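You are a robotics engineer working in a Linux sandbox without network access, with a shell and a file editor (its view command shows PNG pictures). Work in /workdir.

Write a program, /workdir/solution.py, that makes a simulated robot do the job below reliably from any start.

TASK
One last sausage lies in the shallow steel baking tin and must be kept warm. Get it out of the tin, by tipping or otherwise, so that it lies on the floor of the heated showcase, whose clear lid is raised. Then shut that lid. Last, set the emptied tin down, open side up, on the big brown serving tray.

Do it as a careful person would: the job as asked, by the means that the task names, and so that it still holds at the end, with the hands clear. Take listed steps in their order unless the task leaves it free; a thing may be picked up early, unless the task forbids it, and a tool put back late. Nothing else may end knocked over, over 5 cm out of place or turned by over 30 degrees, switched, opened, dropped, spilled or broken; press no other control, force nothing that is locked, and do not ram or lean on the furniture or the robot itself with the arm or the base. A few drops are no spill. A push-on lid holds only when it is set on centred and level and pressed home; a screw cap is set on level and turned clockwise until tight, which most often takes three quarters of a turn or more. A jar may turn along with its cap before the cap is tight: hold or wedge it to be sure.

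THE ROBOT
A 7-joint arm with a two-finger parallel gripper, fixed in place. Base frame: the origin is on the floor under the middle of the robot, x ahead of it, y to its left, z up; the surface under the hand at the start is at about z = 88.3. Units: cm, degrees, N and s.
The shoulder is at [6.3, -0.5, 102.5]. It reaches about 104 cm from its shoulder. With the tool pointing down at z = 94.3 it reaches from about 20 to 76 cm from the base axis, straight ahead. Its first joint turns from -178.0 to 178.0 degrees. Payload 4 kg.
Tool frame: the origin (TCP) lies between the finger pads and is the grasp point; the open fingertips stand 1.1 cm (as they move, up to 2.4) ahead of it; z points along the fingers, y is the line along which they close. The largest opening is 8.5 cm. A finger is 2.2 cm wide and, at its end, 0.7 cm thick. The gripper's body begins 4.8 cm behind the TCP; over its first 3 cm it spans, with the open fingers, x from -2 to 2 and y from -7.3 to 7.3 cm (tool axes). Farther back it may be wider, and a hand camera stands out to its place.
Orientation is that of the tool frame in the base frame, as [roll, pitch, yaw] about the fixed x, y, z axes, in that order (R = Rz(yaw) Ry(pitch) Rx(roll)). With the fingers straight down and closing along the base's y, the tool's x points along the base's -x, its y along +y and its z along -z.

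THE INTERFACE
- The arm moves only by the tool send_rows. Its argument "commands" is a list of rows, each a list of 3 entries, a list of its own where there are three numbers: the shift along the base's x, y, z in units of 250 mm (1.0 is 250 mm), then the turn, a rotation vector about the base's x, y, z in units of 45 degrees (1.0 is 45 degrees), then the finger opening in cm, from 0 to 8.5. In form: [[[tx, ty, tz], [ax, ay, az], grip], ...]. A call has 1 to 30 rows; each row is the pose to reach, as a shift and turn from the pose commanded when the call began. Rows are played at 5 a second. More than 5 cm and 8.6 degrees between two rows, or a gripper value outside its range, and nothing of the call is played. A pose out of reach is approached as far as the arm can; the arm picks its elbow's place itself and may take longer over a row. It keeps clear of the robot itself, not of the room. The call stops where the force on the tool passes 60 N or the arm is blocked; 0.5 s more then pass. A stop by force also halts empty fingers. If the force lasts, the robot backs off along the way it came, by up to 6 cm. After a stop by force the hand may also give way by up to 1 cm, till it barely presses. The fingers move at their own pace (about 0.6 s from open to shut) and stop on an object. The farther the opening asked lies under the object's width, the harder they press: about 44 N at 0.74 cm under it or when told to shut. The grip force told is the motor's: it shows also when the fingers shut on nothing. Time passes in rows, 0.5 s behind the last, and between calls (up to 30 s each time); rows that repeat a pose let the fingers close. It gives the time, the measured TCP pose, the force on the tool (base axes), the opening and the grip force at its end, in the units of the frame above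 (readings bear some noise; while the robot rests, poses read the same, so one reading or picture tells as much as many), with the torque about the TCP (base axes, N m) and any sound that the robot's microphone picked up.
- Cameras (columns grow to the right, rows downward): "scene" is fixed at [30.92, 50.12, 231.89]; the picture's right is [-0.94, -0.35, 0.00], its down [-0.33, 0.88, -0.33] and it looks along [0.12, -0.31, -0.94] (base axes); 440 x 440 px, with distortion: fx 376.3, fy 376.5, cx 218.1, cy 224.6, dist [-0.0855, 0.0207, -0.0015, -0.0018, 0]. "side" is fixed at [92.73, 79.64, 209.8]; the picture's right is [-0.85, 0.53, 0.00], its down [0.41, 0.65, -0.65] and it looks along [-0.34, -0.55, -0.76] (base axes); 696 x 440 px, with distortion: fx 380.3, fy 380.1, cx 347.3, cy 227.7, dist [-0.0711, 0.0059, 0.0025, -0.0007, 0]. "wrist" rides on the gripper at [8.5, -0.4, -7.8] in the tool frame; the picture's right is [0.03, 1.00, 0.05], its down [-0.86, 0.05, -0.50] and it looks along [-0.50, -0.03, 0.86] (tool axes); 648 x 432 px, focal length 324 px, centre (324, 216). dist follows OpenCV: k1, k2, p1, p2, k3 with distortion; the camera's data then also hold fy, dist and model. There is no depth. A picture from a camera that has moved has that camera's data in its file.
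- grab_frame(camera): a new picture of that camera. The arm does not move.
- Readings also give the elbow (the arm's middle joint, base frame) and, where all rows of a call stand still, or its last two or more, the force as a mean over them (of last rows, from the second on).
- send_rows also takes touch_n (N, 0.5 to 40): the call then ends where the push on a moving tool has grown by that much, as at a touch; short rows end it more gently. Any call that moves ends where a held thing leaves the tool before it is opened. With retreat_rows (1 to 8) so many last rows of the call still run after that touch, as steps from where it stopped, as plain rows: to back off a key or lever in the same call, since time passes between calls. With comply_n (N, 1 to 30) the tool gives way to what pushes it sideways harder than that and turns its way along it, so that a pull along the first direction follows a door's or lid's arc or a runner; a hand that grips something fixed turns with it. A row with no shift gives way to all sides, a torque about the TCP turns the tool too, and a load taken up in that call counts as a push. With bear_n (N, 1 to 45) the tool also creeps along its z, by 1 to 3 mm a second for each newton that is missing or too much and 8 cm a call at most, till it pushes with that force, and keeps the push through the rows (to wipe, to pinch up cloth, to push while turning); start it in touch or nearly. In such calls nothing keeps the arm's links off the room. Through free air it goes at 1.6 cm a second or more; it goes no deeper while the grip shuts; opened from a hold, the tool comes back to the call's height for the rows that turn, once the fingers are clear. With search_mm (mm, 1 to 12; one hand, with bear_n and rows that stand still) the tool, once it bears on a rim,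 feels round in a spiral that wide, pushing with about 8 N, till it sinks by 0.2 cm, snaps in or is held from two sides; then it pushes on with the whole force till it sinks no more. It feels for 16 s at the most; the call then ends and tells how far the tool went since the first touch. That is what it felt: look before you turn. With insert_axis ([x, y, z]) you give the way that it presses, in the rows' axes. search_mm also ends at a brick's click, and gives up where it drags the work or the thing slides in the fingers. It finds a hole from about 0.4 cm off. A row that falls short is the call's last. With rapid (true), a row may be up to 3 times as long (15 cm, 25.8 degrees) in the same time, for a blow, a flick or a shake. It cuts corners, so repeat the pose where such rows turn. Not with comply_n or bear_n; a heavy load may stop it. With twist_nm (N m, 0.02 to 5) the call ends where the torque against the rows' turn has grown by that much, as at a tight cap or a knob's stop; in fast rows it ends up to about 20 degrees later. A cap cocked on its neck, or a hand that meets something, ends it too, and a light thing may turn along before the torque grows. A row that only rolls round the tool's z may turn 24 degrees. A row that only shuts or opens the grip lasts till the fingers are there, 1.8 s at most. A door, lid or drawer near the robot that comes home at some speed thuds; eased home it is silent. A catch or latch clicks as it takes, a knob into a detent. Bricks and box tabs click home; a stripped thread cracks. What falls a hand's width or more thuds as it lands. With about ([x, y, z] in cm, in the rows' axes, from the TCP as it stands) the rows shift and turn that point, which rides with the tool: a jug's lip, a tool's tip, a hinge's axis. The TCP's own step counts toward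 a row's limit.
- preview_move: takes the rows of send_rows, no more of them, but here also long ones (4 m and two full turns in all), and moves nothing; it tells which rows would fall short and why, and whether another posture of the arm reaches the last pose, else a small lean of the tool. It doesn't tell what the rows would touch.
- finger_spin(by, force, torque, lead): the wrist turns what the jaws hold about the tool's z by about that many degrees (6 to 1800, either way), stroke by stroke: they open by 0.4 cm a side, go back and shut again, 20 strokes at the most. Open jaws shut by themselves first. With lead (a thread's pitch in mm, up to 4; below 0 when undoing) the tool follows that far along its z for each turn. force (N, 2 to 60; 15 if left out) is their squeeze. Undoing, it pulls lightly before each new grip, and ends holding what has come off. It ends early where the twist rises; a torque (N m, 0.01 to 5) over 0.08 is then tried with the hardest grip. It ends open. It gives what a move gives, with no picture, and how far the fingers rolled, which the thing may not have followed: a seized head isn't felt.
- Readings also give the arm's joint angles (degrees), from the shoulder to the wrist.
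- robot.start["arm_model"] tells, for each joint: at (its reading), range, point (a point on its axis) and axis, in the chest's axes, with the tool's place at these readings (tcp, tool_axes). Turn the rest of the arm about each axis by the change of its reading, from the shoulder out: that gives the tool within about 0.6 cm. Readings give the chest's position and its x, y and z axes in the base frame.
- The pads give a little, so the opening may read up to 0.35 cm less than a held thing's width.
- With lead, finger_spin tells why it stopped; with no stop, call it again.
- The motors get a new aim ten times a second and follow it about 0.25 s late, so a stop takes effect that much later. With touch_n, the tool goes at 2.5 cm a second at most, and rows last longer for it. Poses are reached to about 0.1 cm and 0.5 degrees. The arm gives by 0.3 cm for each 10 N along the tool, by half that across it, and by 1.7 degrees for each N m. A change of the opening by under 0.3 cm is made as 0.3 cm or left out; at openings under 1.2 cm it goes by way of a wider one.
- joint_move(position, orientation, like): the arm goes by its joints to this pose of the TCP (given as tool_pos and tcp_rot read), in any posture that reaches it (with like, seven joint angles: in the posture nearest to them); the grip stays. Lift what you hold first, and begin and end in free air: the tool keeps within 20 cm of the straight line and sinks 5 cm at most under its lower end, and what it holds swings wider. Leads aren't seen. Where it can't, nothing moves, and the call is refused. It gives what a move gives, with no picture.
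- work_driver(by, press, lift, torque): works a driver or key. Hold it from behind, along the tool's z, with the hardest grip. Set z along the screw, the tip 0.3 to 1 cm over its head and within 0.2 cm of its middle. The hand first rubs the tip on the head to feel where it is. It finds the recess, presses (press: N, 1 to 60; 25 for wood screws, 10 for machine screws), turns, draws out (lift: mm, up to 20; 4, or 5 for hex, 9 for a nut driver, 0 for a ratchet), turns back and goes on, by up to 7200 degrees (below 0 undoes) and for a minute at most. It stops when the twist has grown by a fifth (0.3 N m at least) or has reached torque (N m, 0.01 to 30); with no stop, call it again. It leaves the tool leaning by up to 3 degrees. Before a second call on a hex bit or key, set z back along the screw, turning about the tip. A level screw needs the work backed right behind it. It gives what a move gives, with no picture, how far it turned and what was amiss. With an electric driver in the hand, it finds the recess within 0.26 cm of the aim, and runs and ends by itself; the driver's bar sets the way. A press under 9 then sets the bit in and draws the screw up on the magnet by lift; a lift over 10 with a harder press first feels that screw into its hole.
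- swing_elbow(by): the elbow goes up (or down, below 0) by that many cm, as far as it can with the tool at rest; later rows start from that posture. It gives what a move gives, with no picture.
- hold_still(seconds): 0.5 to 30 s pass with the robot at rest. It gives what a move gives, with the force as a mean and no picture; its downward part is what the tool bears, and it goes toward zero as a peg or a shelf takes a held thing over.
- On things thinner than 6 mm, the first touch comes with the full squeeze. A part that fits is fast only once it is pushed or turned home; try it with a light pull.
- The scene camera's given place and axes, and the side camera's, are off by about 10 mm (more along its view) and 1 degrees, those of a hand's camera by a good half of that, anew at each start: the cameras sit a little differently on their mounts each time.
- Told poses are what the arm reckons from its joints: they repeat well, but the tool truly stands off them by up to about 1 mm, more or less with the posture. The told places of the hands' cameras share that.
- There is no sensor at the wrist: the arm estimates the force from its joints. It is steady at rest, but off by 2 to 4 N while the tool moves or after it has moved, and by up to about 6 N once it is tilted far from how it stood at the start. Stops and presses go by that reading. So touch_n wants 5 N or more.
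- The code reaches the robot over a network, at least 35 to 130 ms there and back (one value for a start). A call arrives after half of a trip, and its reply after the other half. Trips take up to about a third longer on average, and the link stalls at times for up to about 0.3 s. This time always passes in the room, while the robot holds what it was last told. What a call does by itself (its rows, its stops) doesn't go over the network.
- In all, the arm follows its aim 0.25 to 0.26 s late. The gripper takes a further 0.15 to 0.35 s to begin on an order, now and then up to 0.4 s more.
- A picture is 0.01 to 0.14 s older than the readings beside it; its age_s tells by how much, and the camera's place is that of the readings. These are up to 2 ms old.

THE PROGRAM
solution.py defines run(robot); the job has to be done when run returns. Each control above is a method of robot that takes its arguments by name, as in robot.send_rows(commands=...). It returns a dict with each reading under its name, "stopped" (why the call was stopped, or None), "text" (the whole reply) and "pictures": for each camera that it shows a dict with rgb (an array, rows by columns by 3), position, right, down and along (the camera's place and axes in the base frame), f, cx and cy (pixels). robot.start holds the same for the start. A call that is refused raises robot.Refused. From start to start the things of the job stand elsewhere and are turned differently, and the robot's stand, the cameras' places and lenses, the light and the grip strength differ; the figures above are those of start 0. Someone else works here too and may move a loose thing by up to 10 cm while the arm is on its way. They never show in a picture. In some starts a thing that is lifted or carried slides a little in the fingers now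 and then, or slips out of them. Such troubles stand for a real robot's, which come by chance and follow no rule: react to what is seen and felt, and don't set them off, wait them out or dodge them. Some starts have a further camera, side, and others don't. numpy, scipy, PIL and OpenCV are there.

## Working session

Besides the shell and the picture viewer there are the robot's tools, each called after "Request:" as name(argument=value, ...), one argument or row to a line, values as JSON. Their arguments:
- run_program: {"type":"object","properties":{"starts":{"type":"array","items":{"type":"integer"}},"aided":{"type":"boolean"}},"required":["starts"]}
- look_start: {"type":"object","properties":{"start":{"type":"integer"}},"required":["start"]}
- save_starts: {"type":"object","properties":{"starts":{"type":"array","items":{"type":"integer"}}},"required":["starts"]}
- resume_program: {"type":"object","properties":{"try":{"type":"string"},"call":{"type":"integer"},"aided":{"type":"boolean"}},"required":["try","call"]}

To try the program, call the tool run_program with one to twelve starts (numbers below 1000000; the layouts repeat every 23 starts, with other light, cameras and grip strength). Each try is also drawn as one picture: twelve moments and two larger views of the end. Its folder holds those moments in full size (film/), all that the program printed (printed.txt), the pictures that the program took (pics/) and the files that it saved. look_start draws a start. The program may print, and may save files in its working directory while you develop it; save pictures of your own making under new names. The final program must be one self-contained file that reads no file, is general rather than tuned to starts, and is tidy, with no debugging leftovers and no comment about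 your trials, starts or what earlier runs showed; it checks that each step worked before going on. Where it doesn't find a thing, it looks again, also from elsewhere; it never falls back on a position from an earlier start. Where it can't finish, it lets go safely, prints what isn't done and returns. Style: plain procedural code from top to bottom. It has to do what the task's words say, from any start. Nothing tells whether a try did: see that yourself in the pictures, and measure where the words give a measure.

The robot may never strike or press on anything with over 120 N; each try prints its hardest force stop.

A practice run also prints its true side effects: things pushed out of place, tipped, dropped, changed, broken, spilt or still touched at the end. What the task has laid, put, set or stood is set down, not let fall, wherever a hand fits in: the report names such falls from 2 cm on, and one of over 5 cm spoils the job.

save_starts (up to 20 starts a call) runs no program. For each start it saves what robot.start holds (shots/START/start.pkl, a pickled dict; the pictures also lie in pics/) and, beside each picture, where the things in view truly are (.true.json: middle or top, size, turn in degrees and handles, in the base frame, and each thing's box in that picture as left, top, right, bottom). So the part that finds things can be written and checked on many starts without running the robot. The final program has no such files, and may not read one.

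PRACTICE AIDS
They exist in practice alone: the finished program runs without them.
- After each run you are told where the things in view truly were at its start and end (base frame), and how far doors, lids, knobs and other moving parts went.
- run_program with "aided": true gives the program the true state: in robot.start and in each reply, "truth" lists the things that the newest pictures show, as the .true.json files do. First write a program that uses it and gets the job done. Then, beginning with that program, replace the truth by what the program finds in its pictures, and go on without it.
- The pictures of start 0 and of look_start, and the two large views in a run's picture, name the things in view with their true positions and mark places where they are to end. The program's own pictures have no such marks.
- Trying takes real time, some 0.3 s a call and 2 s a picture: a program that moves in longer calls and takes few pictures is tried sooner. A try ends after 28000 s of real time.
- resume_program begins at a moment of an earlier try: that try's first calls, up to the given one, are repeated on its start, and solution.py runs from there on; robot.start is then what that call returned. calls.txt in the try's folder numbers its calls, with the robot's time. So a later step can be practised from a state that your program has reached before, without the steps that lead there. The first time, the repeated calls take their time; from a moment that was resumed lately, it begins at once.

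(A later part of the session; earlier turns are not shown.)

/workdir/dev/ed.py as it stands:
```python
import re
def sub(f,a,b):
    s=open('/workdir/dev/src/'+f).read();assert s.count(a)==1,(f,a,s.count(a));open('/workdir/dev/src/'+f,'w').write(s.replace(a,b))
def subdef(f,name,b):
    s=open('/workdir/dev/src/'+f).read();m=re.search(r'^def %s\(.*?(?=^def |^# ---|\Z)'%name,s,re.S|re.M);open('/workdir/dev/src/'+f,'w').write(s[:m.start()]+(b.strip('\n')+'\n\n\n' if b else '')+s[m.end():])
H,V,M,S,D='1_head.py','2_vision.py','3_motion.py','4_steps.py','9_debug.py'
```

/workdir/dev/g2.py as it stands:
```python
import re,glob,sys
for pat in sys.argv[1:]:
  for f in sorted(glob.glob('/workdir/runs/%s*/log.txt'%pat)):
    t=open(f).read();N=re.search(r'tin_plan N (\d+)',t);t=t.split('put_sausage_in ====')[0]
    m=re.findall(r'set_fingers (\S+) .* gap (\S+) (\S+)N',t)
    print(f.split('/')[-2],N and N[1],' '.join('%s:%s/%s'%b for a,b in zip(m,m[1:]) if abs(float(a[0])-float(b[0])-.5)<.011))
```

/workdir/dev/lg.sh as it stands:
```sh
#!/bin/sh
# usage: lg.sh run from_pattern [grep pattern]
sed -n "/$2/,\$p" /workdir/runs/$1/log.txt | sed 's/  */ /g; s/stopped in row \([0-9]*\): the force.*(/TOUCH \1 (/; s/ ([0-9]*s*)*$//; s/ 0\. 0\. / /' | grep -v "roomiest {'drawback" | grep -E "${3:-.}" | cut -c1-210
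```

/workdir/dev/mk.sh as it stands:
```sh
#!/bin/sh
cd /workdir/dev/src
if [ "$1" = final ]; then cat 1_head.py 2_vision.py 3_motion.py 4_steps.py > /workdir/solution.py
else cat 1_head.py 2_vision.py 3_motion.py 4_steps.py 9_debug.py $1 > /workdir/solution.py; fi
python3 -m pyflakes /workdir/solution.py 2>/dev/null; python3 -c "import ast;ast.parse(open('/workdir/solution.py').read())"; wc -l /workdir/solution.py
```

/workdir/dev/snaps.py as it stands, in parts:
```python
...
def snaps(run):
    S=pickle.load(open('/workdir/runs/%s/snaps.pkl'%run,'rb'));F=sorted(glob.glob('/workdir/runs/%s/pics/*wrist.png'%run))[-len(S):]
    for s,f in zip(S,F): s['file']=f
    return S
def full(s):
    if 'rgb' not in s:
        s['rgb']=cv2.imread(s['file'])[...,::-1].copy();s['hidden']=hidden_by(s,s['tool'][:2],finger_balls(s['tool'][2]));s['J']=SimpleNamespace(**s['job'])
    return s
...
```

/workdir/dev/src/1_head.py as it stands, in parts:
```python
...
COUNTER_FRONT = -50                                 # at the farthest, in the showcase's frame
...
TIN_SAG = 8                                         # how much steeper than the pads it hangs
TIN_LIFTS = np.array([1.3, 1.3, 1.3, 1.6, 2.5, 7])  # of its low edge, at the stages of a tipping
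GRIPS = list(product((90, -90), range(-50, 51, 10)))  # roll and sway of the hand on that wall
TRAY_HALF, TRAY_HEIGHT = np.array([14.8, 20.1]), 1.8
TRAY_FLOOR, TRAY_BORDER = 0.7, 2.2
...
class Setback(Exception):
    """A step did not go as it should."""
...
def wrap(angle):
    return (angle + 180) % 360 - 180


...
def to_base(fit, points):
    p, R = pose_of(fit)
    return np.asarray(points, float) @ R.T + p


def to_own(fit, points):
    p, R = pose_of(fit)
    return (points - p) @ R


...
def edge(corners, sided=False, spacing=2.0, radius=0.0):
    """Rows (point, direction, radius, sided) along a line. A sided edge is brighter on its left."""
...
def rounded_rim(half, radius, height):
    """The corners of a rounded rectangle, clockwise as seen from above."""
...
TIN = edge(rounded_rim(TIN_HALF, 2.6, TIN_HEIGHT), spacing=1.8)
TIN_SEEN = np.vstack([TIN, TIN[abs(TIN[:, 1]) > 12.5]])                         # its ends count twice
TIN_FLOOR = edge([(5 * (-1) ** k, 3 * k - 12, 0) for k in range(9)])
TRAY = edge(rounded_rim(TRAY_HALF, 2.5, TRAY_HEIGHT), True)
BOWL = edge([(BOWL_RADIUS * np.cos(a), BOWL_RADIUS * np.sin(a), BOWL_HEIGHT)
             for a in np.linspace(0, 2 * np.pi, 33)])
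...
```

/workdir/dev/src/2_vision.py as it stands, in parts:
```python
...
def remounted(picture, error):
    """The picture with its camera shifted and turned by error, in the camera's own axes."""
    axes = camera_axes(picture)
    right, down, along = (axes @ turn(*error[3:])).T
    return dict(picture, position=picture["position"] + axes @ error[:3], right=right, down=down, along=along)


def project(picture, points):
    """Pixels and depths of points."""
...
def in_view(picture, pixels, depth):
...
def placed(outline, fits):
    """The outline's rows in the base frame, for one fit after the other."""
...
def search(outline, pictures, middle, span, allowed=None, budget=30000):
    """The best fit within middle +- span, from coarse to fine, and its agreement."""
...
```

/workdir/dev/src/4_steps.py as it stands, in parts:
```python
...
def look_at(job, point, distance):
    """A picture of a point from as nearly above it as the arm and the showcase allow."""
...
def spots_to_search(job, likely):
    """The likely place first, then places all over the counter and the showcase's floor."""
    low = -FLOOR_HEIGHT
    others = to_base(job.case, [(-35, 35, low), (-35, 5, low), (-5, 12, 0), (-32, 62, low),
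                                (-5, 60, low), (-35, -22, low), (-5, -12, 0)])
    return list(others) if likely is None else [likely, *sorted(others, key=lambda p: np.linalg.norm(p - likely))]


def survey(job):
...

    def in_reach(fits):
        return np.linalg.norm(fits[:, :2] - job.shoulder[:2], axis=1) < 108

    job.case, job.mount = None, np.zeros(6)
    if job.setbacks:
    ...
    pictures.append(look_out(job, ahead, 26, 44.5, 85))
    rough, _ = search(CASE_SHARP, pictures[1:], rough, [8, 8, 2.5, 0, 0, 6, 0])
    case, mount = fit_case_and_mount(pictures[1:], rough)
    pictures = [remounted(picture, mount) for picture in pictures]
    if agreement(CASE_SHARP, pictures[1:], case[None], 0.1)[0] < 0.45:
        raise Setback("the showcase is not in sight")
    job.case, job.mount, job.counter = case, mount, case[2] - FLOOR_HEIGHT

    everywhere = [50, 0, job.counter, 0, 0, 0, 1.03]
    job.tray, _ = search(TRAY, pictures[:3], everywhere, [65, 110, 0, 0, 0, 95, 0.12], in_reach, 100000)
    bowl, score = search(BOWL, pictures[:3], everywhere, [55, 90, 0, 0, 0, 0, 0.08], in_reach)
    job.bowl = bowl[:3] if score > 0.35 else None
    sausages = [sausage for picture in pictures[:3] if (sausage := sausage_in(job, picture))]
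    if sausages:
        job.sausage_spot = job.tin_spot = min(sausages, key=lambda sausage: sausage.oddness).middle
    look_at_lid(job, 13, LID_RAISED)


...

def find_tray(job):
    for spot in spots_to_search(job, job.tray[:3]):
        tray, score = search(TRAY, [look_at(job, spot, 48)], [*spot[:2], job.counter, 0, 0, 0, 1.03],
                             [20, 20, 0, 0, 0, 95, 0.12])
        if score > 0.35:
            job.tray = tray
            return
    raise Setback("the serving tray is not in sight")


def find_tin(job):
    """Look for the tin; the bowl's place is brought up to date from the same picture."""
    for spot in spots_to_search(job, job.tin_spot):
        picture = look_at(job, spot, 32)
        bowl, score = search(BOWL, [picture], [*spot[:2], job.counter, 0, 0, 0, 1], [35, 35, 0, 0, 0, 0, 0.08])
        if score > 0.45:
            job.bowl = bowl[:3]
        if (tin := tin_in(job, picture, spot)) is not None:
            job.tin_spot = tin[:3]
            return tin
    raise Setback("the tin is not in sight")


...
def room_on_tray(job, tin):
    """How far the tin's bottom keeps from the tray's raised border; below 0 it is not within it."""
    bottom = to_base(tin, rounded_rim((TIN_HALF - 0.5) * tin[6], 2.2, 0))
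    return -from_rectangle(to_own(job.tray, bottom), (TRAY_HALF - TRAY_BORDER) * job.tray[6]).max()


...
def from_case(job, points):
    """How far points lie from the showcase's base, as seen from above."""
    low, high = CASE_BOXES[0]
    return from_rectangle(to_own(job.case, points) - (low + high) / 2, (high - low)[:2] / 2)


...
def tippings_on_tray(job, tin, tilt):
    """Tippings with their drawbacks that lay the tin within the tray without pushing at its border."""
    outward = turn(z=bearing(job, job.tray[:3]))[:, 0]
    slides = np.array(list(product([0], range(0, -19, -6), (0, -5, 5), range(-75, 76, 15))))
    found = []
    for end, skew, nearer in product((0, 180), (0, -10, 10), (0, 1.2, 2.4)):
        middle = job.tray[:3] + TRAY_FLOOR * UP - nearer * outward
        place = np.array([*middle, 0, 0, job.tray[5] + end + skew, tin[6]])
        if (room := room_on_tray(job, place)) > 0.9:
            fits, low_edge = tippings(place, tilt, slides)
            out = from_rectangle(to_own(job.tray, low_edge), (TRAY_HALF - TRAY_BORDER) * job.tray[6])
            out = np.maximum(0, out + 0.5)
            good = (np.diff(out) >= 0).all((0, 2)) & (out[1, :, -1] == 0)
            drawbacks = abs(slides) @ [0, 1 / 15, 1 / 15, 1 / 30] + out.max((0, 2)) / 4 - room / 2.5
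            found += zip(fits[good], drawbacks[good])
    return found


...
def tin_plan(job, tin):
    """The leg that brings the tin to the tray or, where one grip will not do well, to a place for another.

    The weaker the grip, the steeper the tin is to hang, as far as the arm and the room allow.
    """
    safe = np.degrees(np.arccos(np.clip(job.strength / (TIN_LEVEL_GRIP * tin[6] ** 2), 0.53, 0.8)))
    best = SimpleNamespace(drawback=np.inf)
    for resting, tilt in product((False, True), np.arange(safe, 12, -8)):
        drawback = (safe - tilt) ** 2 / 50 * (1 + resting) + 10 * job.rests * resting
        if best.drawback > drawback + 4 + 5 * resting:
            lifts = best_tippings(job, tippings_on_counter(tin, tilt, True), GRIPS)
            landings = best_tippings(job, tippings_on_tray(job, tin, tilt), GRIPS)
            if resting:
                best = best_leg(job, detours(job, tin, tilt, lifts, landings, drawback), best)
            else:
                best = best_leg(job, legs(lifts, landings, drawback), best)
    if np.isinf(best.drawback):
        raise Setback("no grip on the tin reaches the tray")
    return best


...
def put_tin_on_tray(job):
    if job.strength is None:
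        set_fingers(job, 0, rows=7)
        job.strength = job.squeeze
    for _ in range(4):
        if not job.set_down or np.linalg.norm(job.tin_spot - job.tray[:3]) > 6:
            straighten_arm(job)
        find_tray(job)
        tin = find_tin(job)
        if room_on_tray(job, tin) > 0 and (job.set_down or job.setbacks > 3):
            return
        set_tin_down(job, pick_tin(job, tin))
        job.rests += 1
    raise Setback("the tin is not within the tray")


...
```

```bash
cd /workdir/dev && ./lg.sh 045_start79 "shut_lid ==" "follow|SOUND|set_fingers 0|RAISED" | sed -n '1,22p' | cut -c1-190; sed -n '78,95p' ../runs/045_start79/calls.txt; for r in 030_start79 040_start90 040_start93 040_start94; do echo $r; ./lg.sh $r "shut_lid ==" "follow|SOUND" | grep -B2 "held thi\|SOUND.*thud" | cut -c1-170; done
```

```text
t137 set_fingers 0.00 p [ 35.55 -16.67 117.77] gap 0.00 29.1N F [0.5, -1.6, 1.0] q [ 13 -47 47 134 -21 23 -32]
t141 follow -> [ 25. 9.1 117. -0. 0. 25.5] | p [ 24.95 9.09 117.07] gap 0.00 28.7N F [0.7, -0.3, 0.2] q [ 20 -14 -4 95 -1 99 1] |
t145 follow -> [ 58.9 44.4 122.4 28.9 -34.5 40. ] | p [ 58.95 44.3 122.39] gap 0.00 28.9N F [1.5, 1.2, 1.1] q [ 33 23 -12 63 7 50 -4] |
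t151 follow -> [ 35.6 17. 110. 7.5 -13. 29.9] | p [ 35.55 17.18 110.04] gap 8.52 0.1N F [0.9, 0.5, 0.8] q [ 20 -6 -8 104 -2 67 2] |
t154 follow -> [ 33.8 16. 101. 7.5 -13. 30. ] | p [ 33.84 16.01 100.92] gap 8.52 0.1N F [1.0, 0.3, 1.9] q [ 20 -6 -9 121 -1 50 2] |
t164 follow -> [ 42. 17.2 94.6 -30.8 17.8 96.1] | p [42.04 17.19 94.55] gap 2.60 0.0N F [0.2, -1.7, -1.5] q [ 28 42 -15 76 21 98 50] |
t168 follow {'touch_n': 6} -> [ 42. 17.2 89. -30.7 17.6 95.9] | p [42.05 17.19 90.67] gap 2.60 0.1N F [0.6, -2.8, 0.2] q [ 28 45 -15 78 21 92 48] | TOUCH 12
t172 follow {'touch_n': 6} -> [ 42. 17.2 89. -30.6 17.5 95.8] | p [42.08 17.21 90.46] gap 1.20 0.0N F [-1.2, 0.0, 0.0] q [ 28 45 -15 78 21 92 48] | TOUCH 4
t174 set_fingers 0.00 p [42.08 17.2 90.44] gap 0.36 32.4N F [1.4, -1.1, -2.6] q [ 28 45 -15 78 21 92 49]
t175 follow -> [ 42. 17.2 91.6 -30.8 17.8 96.1] | p [42.04 17.24 91.6 ] gap 0.40 32.5N F [0.1, -0.6, -5.4] q [ 28 44 -15 78 21 94 49] |
t177 follow -> [ 44.5 17.3 91.6 -30.8 17.8 96.1] | p [44.5 17.25 91.49] gap 0.36 32.6N F [-0.2, -2.5, -2.6] q [ 27 48 -14 72 22 97 52] |
t180 follow -> [ 40.2 21.2 106.1 -30.2 -15.6 86.1] | p [ 40.21 21.21 106.35] gap 0.00 28.5N F [-0.4, -2.5, -1.2] q [ 45 22 -13 87 34 91 23] |
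t180 put_tin_on_tray RAISED Setback('the tin slipped out')
t184 follow {'touch_n': 12} -> [ 39.3 23. 109.1 -30.4 -16.3 86. ] | p [ 39.25 22.96 108.97] gap 1.40 0.0N F [-0.6, -2.6, -1.2] q [ 48 22 -14 82 34 97 23] |
t187 follow -> [ 25. 9.1 117. -0. -0. 25.5] | p [ 24.94 9.08 117.09] gap 1.40 0.0N F [0.4, 1.5, -1.4] q [ 27 -14 2 96 0 98 0] |
t191 follow -> [ 57.7 43.6 128.2 29. -34.4 40.1] | p [ 57.7 43.46 128.18] gap 1.40 0.0N F [0.1, 0.0, 1.4] q [36 22 -6 53 4 61 -2] |
t196 follow -> [ 37.2 21.2 108.7 8.4 -12.4 34.2] | p [ 37.22 21.3 108.7 ] gap 8.52 0.0N F [0.4, -1.1, 0.5] q [ 28 -1 -6 102 0 64 1] |
t200 follow -> [ 38.8 19.2 100.5 15.2 -25.9 30.3] | p [ 38.7 19.19 100.6 ] gap 8.52 0.0N F [-0.4, 0.7, 1.7] q [ 26 -5 -4 128 -2 28 2] |
t208 follow -> [ 33.9 20.4 94.6 19.8 -10.2 90.1] | p [33.97 20.38 94.61] gap 2.56 0.1N F [1.7, 0.7, 3.5] q [ 28 2 6 131 -28 32 89] |
t212 follow {'touch_n': 6} -> [ 34. 20.4 89. 20.3 -10.4 90. ] | p [33.96 20.42 90.3 ] gap 2.56 0.1N F [0.5, 1.1, 3.1] q [ 30 8 8 136 -42 24 104] | TOUCH 13
t215 follow {'touch_n': 6} -> [ 34. 20.4 89. 20.4 -10.3 89.9] | p [33.94 20.4 90.3 ] gap 1.28 0.1N F [1.4, 0.5, 2.9] q [ 30 8 8 136 -41 24 104] | TOUCH 3
t217 set_fingers 0.00 p [33.97 20.47 90.53] gap 0.56 33.9N F [-1.1, -0.6, 4.8] q [ 31 7 8 136 -41 24 104]
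78 170.3 s send_rows
79 171.7 s send_rows
80 173.9 s send_rows
81 175.4 s send_rows
82 176.9 s send_rows
83 180.4 s send_rows
84 181.8 s send_rows
85 183.9 s send_rows
86 187.1 s send_rows
87 191.1 s send_rows
88 192.4 s send_rows
89 192.4 s grab_frame
90 196.5 s send_rows
91 197.2 s send_rows
92 197.2 s grab_frame
93 199.8 s send_rows
94 200.5 s send_rows
95 200.6 s grab_frame
030_start79
t176 follow {'touch_n': 6} -> [ 41.9 17.7 88.9 -41. 16.5 97.4] | p [41.87 17.74 90.42] gap 1.28 0.0N F [0.0, -1.8, -0.5] q [ 32 50 -16 74 27 100 44] | TOUCH 4
t182 follow -> [ 39.8 17.7 106.3 -40.5 -15.6 83.5] | p [ 39.89 17.74 106.42] gap 0.36 32.6N F [-0.5, -1.4, -4.5] q [ 46 24 -12 88 38 97 19] |
t182 follow -> [ 53.9 50.8 107. 39.9 17.1 -94.4] | p [ 39.93 16.3 106.33] gap 0.00 28.9N F [-0.8, -2.0, -1.2] q [ 44 28 -9 82 33 103 13] | stopped in row 4: the held thin
--
t219 follow {'touch_n': 6} -> [ 46.2 16.4 88.9 -37.8 22.2 89.4] | p [46.27 16.36 90.4 ] gap 1.24 0.0N F [1.7, -2.4, -1.1] q [ 32 54 -4 63 20 104 51] | TOUCH 4
t224 follow -> [ 43.1 20.8 106.5 -42.5 -10.3 74.9] | p [ 43.11 20.71 106.55] gap 0.36 32.3N F [0.0, -1.5, -6.1] q [ 53 32 2 75 33 101 22] |
t233 follow -> [ 48.6 47.1 107.2 36.3 24.3 -84.8] | p [ 37.51 27.79 106.61] gap 0.00 28.7N F [0.9, 0.1, 0.0] q [ 43 16 41 104 -53 83 -89] | stopped in row 8: the held thi
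040_start90
t184 follow -> [ 46. 6.2 91.7 -39.1 20.1 92.4] | p [45.93 6.19 91.75] gap 0.36 28.1N F [-1.7, -0.4, -0.6] q [22 46 -8 79 28 94 55] |
t186 follow -> [ 48.5 5.9 91.7 -39.1 20.1 92.4] | p [48.53 5.85 91.71] gap 0.36 28.7N F [-1.4, -0.2, -2.0] q [21 49 -7 73 29 97 57] |
t189 follow -> [ 44.3 6.3 106.1 -41.6 -11. 78.6] | p [ 44.18 6.37 105.29] gap 0.00 25.7N F [-0.2, 1.2, 1.6] q [35 20 -5 97 40 87 27] | stopped in row 14: the held thing l
--
t233 follow -> [ 34.7 4. 91.8 39.4 -11.5 -90.9] | p [34.81 3.98 91.78] gap 0.47 29.5N F [1.1, 0.9, -1.0] q [ 6 22 51 135 -56 71 -6] |
t235 follow -> [ 32.2 4.2 91.8 39.4 -11.5 -90.9] | p [32.15 4.2 91.81] gap 0.47 29.4N F [1.4, -0.2, -0.7] q [ 4 20 52 139 -53 69 -4] |
t237 follow -> [ 31.8 4.2 106.2 41.6 11.6 -101.1] | p [ 31.8 4.23 102.26] gap 0.00 26.1N F [1.0, -0.1, -1.2] q [ 14 18 52 114 -36 96 -50] | stopped in row 10: the held th
040_start93
t205 follow -> [38.3 20.9 92.7 -9.7 20. 90.5] | p [38.33 20.85 92.66] gap 0.36 33.7N F [1.7, -2.2, -4.2] q [26 34 -9 88 2 80 56] |
t207 follow -> [40.8 20.9 92.7 -9.7 20. 90.5] | p [40.8 20.87 92.79] gap 0.40 33.5N F [-1.0, -1.2, -4.6] q [25 37 -9 82 3 84 57] |
t208 follow -> [ 36.6 21. 107.2 -10.5 -16.5 87.2] | p [39.3 20.94 97.79] gap 0.00 28.0N F [1.4, -1.6, -0.9] q [32 21 -8 95 10 72 46] | stopped in row 6: the held thing le
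040_start94
t260 follow -> [ 30.4 -31.6 91.2 -13.7 -32.8 -58.6] | p [ 30.41 -31.54 91.32] gap 0.39 17.4N F [-1.3, -0.2, -2.3] q [-55 13 21 136 -79 32 85] |
t265 follow -> [ 37.7 -26.1 108.9 -46.2 8.2 -42.7] | p [ 37.72 -26.08 108.87] gap 0.39 18.9N F [0.8, -0.7, -3.7] q [ 9 10 18 106 46 72 -52] |
t268 follow -> [ 72.8 28.5 109.6 -25.6 -39.4 24.3] | p [ 37.06 4.27 108.86] gap 0.00 17.0N F [-0.9, 0.4, 0.1] q [ 39 20 2 92 31 103 -81] | stopped in row 16: the held thi
```

```bash
cd /workdir/dev && cat > g4.py <<'E'
import re,glob,numpy as np
R=[]
for f in sorted(glob.glob('/workdir/runs/0*/log.txt')):
    L=open(f).read().split('\n')
    for i,l in enumerate(L):
        if 'still_there' in l and 'TRUE' in L[i-1] and 'search baking' in L[i-2]:
            def g(l):
                m=re.search(r'\[(.*?)\] (\S+) TRUE \[(.*?)\]',l);return np.array(m[1].split(),float),float(m[2]),np.array(m[3].split(','),float)
            a,b=g(L[i-2]),g(L[i-1])
            R.append((round(np.linalg.norm((a[0][:3]-a[2])[:2]),1),a[1],b[1],round(np.linalg.norm((a[0]-b[0])[:2]),1),l.split()[2],f.split('/')[-2]))
for r in sorted(R):
    if r[0]>1 or r[4]=='False': print(*r)
print(len(R))
E
python3 g4.py
```

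```text
0.1 0.06 0.07 5.5 False 040_start95
0.1 0.1 0.13 2.3 False 040_start95
0.2 0.06 0.08 6.1 False 040_start95
0.3 0.05 0.08 9.9 False 045_start95
0.3 0.05 0.08 10.1 False 045_start95
0.3 0.05 0.09 9.9 False 045_start95
0.3 0.12 0.16 2.3 False 045_start99
0.3 0.14 0.15 7.6 False 019_start64
0.3 0.2 0.23 1.4 False 011_start49
0.3 0.26 0.29 8.2 False 011_start62
0.4 0.05 0.06 5.2 False 040_start95
0.4 0.05 0.08 7.7 False 040_start95
0.4 0.06 0.06 4.9 False 040_start95
0.4 0.14 0.18 0.8 False 011_start62
0.4 0.15 0.18 4.1 False 011_start62
0.4 0.16 0.23 3.4 False 011_start63
0.4 0.17 0.22 1.5 False 011_start59
0.5 0.06 0.07 5.9 False 040_start95
0.5 0.17 0.19 5.5 False 011_start59
0.6 0.1 0.12 5.5 False 040_start95
0.6 0.19 0.21 0.4 False 011_start49
0.6 0.2 0.22 0.1 False 011_start49
0.7 0.15 0.22 2.2 False 011_start62
0.7 0.17 0.19 1.4 False 011_start59
0.7 0.23 0.25 2.7 False 019_start53
0.8 0.16 0.22 0.9 False 011_start63
0.9 0.13 0.18 7.8 False 040_start72
0.9 0.17 0.23 1.3 False 011_start63
1.1 0.12 0.19 6.0 False 045_start111
1.6 0.11 0.17 6.2 False 045_start111
1.7 0.11 0.21 6.4 False 045_start111
2.0 0.1 0.16 6.5 False 045_start111
2.0 0.11 0.13 3.4 True 045_start111
2.0 0.11 0.13 14.9 False 045_start111
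2.2 0.11 0.16 5.8 False 045_start111
2.4 0.09 0.11 11.0 False 045_start111
2.6 0.09 0.1 3.1 True 045_start111
4.2 0.22 0.24 2.2 True 010_start42
5.1 0.09 0.27 3.8 False 010_start24
5.9 0.01 0.16 5.6 False 040_start98
6.8 0.1 0.23 6.5 False 040_start93
8.1 0.02 0.1 6.4 False 040_start95
8.1 0.03 0.16 10.1 False 011_start51
8.3 0.06 0.28 8.2 False 011_start61
8.7 0.08 0.2 8.2 False 010_start0
8.9 0.02 0.19 9.4 False 019_start49
176
```

```bash
cd /workdir/dev && cat > e8.py <<'E'
from ed import *
sub(H,"BOWL = edge(","TRAY_SURROUNDINGS = edge(rounded_rim(TRAY_HALF + 5, 2.5, 0))[::8]\nBOWL = edge(")
sub(H,"TIN_LIFTS = np.array([1.3, 1.3, 1.3, 1.6, 2.5, 7])  #","TIN_LIFTS = np.array([1.3, 1.3, 1.3, 1.3, 1.3, 7])  #")
subdef(V,'tin_in','''
def mean_over(outline, fits, picture, values):
    """For each fit, the mean of the pixels' values at the outline's points in view, or NaN."""
    pixels, depth = project(picture, placed(outline, fits)[:, :3])
    seen = in_view(picture, pixels, depth)
    columns, rows = np.where(seen, pixels.T, 0).astype(int)
    return np.ma.array(values[rows, columns], mask=~seen).reshape(len(fits), -1).mean(1).filled(np.nan)


def on_counter(job, fits):
    """Which of the fits lie behind the counter's front and within the arm's reach."""
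    near = np.linalg.norm(fits[:, :2] - job.shoulder[:2], axis=1) < 110
    return near & (to_own(job.case, fits[:, :3])[:, 0] > COUNTER_FRONT)


def tray_in(job, pictures, spot, distance):
    """The tray's fit within that distance of the spot, or None. It is darker than what is round it."""
    def possible(fits):
        darker = [mean_over(TIN_FLOOR[::4], fits, *view) < mean_over(TRAY_SURROUNDINGS, fits, *view) - 0.25
                  for view in zip(pictures, shades)]
        return on_counter(job, fits) & np.any(darker, axis=0)

    shades = [np.log(cv2.blur(picture["rgb"][..., 1].astype(np.float32), (7, 7)) + 25) for picture in pictures]
    tray, score = search(TRAY, pictures, [*spot[:2], job.counter, 0, 0, 0, 1.03],
                         [distance, distance, 0, 0, 0, 95, 0.12], possible, 1500 * distance)
    return tray if score > 0.33 else None


def note_bowl(job, pictures, spot, distance):
    """Bring the bowl's place up to date, if the pictures show it within that distance of the spot."""
    bowl, score = search(BOWL, pictures, [*spot[:2], job.counter, 0, 0, 0, 1],
                         [distance, distance, 0, 0, 0, 0, 0.08], lambda fits: on_counter(job, fits))
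    if score > 0.42:
        job.bowl = bowl[:3]


def tin_in(job, picture, spot):
    """The tin's fit near the spot, or None. It lies beside the showcase; its floor is plain and not dark."""
    def possible(fits):
        beside = from_case(job, placed(TIN[::3], fits)[:, :3]).reshape(len(fits), -1).min(1) > -1
        return beside & on_counter(job, fits) & (mean_over(TIN_FLOOR, fits, picture, unlike) < 0.15)

    grey = cv2.GaussianBlur(picture["rgb"][..., 1].astype(np.float32), (0, 0), 1.5)
    contrast = cv2.morphologyEx(np.log(grey + 25), cv2.MORPH_GRADIENT, np.ones((13, 13), np.uint8))
    unlike = (contrast > 0.2) | (grey < 0.24 * np.percentile(grey, 85))
    height = job.counter
    for _ in range(2):
        tin, score = search(TIN_SEEN, [picture], [*spot[:2], height, 0, 0, 0, job.tray[6]],
                            [16, 16, 0, 0, 0, 95, 0.025], possible)
        if height > job.counter or (abs(to_own(job.tray, tin[:3])[:2]) > TRAY_HALF * job.tray[6]).any():
            break
        height += TRAY_FLOOR
    return tin if score > 0.2 else None
''')
sub(S,'''    def in_reach(fits):
        return np.linalg.norm(fits[:, :2] - job.shoulder[:2], axis=1) < 108

''','')
sub(S,'''    everywhere = [50, 0, job.counter, 0, 0, 0, 1.03]
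    job.tray, _ = search(TRAY, pictures[:3], everywhere, [65, 110, 0, 0, 0, 95, 0.12], in_reach, 100000)
    bowl, score = search(BOWL, pictures[:3], everywhere, [55, 90, 0, 0, 0, 0, 0.08], in_reach)
    job.bowl = bowl[:3] if score > 0.35 else None
''','''    amid_counter = to_base(case, (-15, 30, 0))
    job.tray = tray_in(job, pictures[:3], amid_counter, 70)
    note_bowl(job, pictures[:3], amid_counter, 70)
''')
subdef(S,'find_tray','''
def find_tray(job):
    for spot in spots_to_search(job, None if job.tray is None else job.tray[:3]):
        if (tray := tray_in(job, [look_at(job, spot, 48)], spot, 25)) is not None:
            job.tray = tray
            return
    raise Setback("the serving tray is not in sight")
''')
subdef(S,'find_tin','''
def find_tin(job):
    for spot in spots_to_search(job, job.tin_spot):
        picture = look_at(job, spot, 32)
        note_bowl(job, [picture], spot, 35)
        if (tin := tin_in(job, picture, spot)) is not None:
            job.tin_spot = tin[:3]
            return tin
    raise Setback("the tin is not in sight")
''')
sub(S,"0.53, 0.8)))","0.42, 0.8)))")
sub(S,"if room_on_tray(job, tin) > 0 and (job","if room_on_tray(job, tin) > -0.8 and (job")
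E
python3 e8.py; cat > t10.py <<'E'
from snaps import *
import snaps as sn
_s=sn.search;last={}
def s2(*a,**k):
    r=_s(*a,**k);last['r']=r;return r
sn.search=s2
R=[r.split('/')[-2] for r in sorted(glob.glob('/workdir/runs/%s*/snaps.pkl'%sys.argv[2]))]
for r in R[int(sys.argv[1])::2]:
    S=snaps(r)
    if len(S)<10 or 'serving tray' not in S[8]['truth'] or S[0]['job'].get('case') is not None: continue
    J=full(S[8])['J'];P=[remounted(full(s),J.mount) for s in S[:3]];t=S[3]['truth']['serving tray']
    spot=to_base(J.case,(-15,30,0));f=sn.tray_in(J,P,spot,70);f,sc=last['r']
    sh=[np.log(cv2.blur(p["rgb"][..., 1].astype(np.float32), (7, 7)) + 25) for p in P]
    d=[(mean_over(TRAY_SURROUNDINGS,f[None],p,s)-mean_over(TIN_FLOOR[::4],f[None],p,s))[0] for p,s in zip(P,sh)]
    b0=J.bowl;sn.note_bowl(J,P,spot,70)
    print(r,'%.1f %.0f sc %.2f'%(np.linalg.norm(f[:2]-t['centre'][:2]),wrap(2*(f[5]-t['yaw']-90))/2,sc),np.round(d,2),'bowl %.2f %.1f'%(last['r'][1],np.linalg.norm(J.bowl-b0)),flush=True)
E
export OMP_NUM_THREADS=1; (python3 t10.py 0 '0[234]' > out/a.txt 2>&1 & python3 t10.py 1 '0[234]' > out/b.txt 2>&1; wait); cat out/a.txt out/b.txt | sort | sed 's/_start/ /' | paste - - | cut -c1-130
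```

```text
020 66 0.9 0 sc 0.60 [1.07 1.06 0.96] bowl 0.60 0.1	020 67 0.3 -0 sc 0.63 [1.05 1.07 1.06] bowl 0.60 0.1
020 68 0.2 0 sc 0.55 [1.23 1.19 0.92] bowl 0.55 0.0	020 69 0.3 0 sc 0.57 [1.23 1.2  0.93] bowl 0.63 0.0
020 70 0.1 -0 sc 0.60 [1.15 1.09  nan] bowl 0.57 0.0	020 71 0.4 -0 sc 0.65 [1.03 0.99 0.89] bowl 0.62 0.0
020 72 0.0 0 sc 0.60 [1.1  0.99 1.04] bowl 0.60 0.0	020 73 0.3 0 sc 0.61 [1.17 1.19  nan] bowl 0.57 0.1
020 74 0.4 1 sc 0.61 [1.17 1.1  0.99] bowl 0.53 0.2	020 75 0.2 1 sc 0.63 [1.09 1.13 1.06] bowl 0.57 0.1
020 76 0.5 0 sc 0.58 [1.11 1.04 0.85] bowl 0.61 0.1	020 77 0.7 -0 sc 0.62 [0.97 1.02  nan] bowl 0.59 0.0
030 71 0.5 0 sc 0.65 [1.04 0.98 0.9 ] bowl 0.63 0.0	030 72 0.0 0 sc 0.59 [1.1  0.99 1.06] bowl 0.62 0.1
030 73 0.3 -0 sc 0.61 [1.17 1.19  nan] bowl 0.57 0.0	030 74 0.4 0 sc 0.62 [1.17 1.1   nan] bowl 0.54 0.2
030 78 0.5 0 sc 0.62 [1.01 1.05 0.6 ] bowl 0.60 0.1	030 79 0.4 -0 sc 0.64 [1.02 1.05 0.88] bowl 0.58 0.2
030 80 0.3 0 sc 0.56 [1.13 1.11 0.91] bowl 0.60 0.0	030 81 0.3 1 sc 0.60 [1.04 0.94 1.09] bowl 0.62 0.2
030 82 0.2 0 sc 0.56 [1.01 1.   1.19] bowl 0.60 0.1	030 84 0.3 -1 sc 0.63 [1.1  1.04 0.77] bowl 0.58 0.3
030 86 0.4 1 sc 0.63 [1.11 1.12 1.03] bowl 0.54 0.1	030 88 0.2 -2 sc 0.56 [1.01 1.08  nan] bowl 0.62 0.2
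040 72 0.1 -1 sc 0.59 [1.11 0.99 0.99] bowl 0.62 0.0	040 88 0.2 -1 sc 0.56 [1.   1.08  nan] bowl 0.63 0.1
040 89 0.7 -1 sc 0.58 [1.1  1.08 1.04] bowl 0.54 0.1	040 90 0.3 -0 sc 0.59 [1.14 1.11 1.09] bowl 0.61 0.1
040 91 0.3 0 sc 0.63 [1.14 1.14 0.86] bowl 0.61 0.1	040 92 0.1 0 sc 0.61 [1.08 1.07 0.93] bowl 0.62 0.1
040 93 0.5 -1 sc 0.59 [1.13 1.08  nan] bowl 0.60 0.0	040 94 0.5 -0 sc 0.58 [1.17 1.09  nan] bowl 0.53 0.0
040 95 0.2 -0 sc 0.60 [1.06 1.07 0.96] bowl 0.59 0.1	040 96 0.3 0 sc 0.62 [1.22 1.24 0.88] bowl 0.57 0.0
040 97 0.2 1 sc 0.63 [1.16 1.1  0.96] bowl 0.54 0.1	040 98 0.5 0 sc 0.62 [1.13 1.13 1.02] bowl 0.54 0.0
045 101 0.4 0 sc 0.63 [1.07 1.11  nan] bowl 0.60 0.1	045 102 0.3 -1 sc 0.61 [1.13 1.21  nan] bowl 0.58 0.2
045 110 1.4 0 sc 0.56 [1.   0.97 0.82] bowl 0.59 0.0	045 111 0.4 -2 sc 0.52 [1.05 1.18  nan] bowl 0.64 0.0
045 117 0.3 -1 sc 0.62 [1.08 1.06 0.95] bowl 0.60 0.1	045 118 0.6 -0 sc 0.58 [1.1  1.   1.01] bowl 0.55 0.0
045 119 0.3 -0 sc 0.63 [1.12 1.16 0.78] bowl 0.58 0.1	045 72 0.2 0 sc 0.61 [1.1  1.   1.04] bowl 0.60 0.0
045 79 0.4 -0 sc 0.64 [1.02 1.05 0.88] bowl 0.56 0.0	045 92 0.2 0 sc 0.61 [1.08 1.08 0.91] bowl 0.63 0.0
045 95 0.1 -1 sc 0.60 [1.07 1.07 0.98] bowl 0.60 0.1	045 99 0.5 -0 sc 0.59 [1.13 1.07 0.84] bowl 0.61 0.1
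```

```bash
cd /workdir/dev && python3 - <<'E'
from ed import *
sub(V,"*view) - 0.25","*view) - 0.5")
sub(S,"""            good = (np.diff(out)""","""            fits[:, :-1, 2] += np.minimum(out.max(0)[:, :-1], TRAY_HEIGHT - TRAY_FLOOR)
            good = (np.diff(out)""")
E
./mk.sh; python3 g2.py 045 | cut -c1-200
```

```text
1394 /workdir/solution.py
045_start101 26 2.28:2.29/0.1 2.24:2.29/0.1 2.20:2.18/1.0 2.16:2.18/0.2 2.12:2.18/1.4 2.08:2.15/1.7
045_start102 15 2.04:2.00/0.1 2.00:2.00/0.2 1.96:2.00/0.0 1.92:1.96/1.0 1.88:1.96/1.7
045_start110 35 1.98:1.95/0.9 1.94:2.00/0.5 1.90:1.95/1.9
045_start111 14 2.40:2.39/0.0 2.36:2.39/0.1 2.32:2.33/0.2 2.28:2.33/0.2 2.24:2.29/0.9 2.20:2.23/1.5 2.16:2.23/1.6
045_start117 26 2.31:2.28/0.0 2.27:2.28/0.0 2.23:2.21/0.4 2.19:2.21/0.8 2.15:2.21/1.1 2.11:2.21/0.5 2.07:2.08/0.1 2.03:2.08/1.5 1.99:2.08/0.9 1.95:2.01/0.0 1.91:1.95/2.2
045_start118 26 2.22:2.21/0.0 2.18:2.21/0.1 2.14:2.21/0.1 2.10:2.11/0.2 2.06:2.11/0.8 2.02:2.08/1.7
045_start119 36 2.10:2.08/0.0 2.06:2.08/0.1 2.02:2.01/1.0 1.98:2.01/0.0 1.94:1.95/1.6
045_start72 17 2.27:2.29/0.1 2.23:2.20/0.1 2.19:2.20/0.0 2.15:2.20/0.0 2.11:2.11/0.3 2.07:2.11/0.1 2.03:2.08/0.9 1.99:2.08/2.1
045_start79 29 2.09:2.08/0.1 2.05:2.08/0.0 2.01:2.00/0.1 1.97:2.00/0.0 1.93:1.96/1.8
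045_start92 31 2.46:2.44/0.1 2.42:2.44/0.1 2.38:2.44/0.1 2.34:2.32/0.1 2.30:2.32/0.0 2.26:2.28/1.0 2.22:2.28/0.1 2.18:2.24/1.9
045_start95 19 2.24:2.24/0.1 2.20:2.24/0.1 2.16:2.18/0.2 2.12:2.18/0.1 2.08:2.11/1.1 2.04:2.11/1.9
045_start99 18 2.30:2.30/0.1 2.26:2.23/0.0 2.22:2.23/0.0 2.18:2.20/0.2 2.14:2.20/0.0 2.10:2.16/1.1 2.06:2.16/1.4 2.02:2.16/1.9
```

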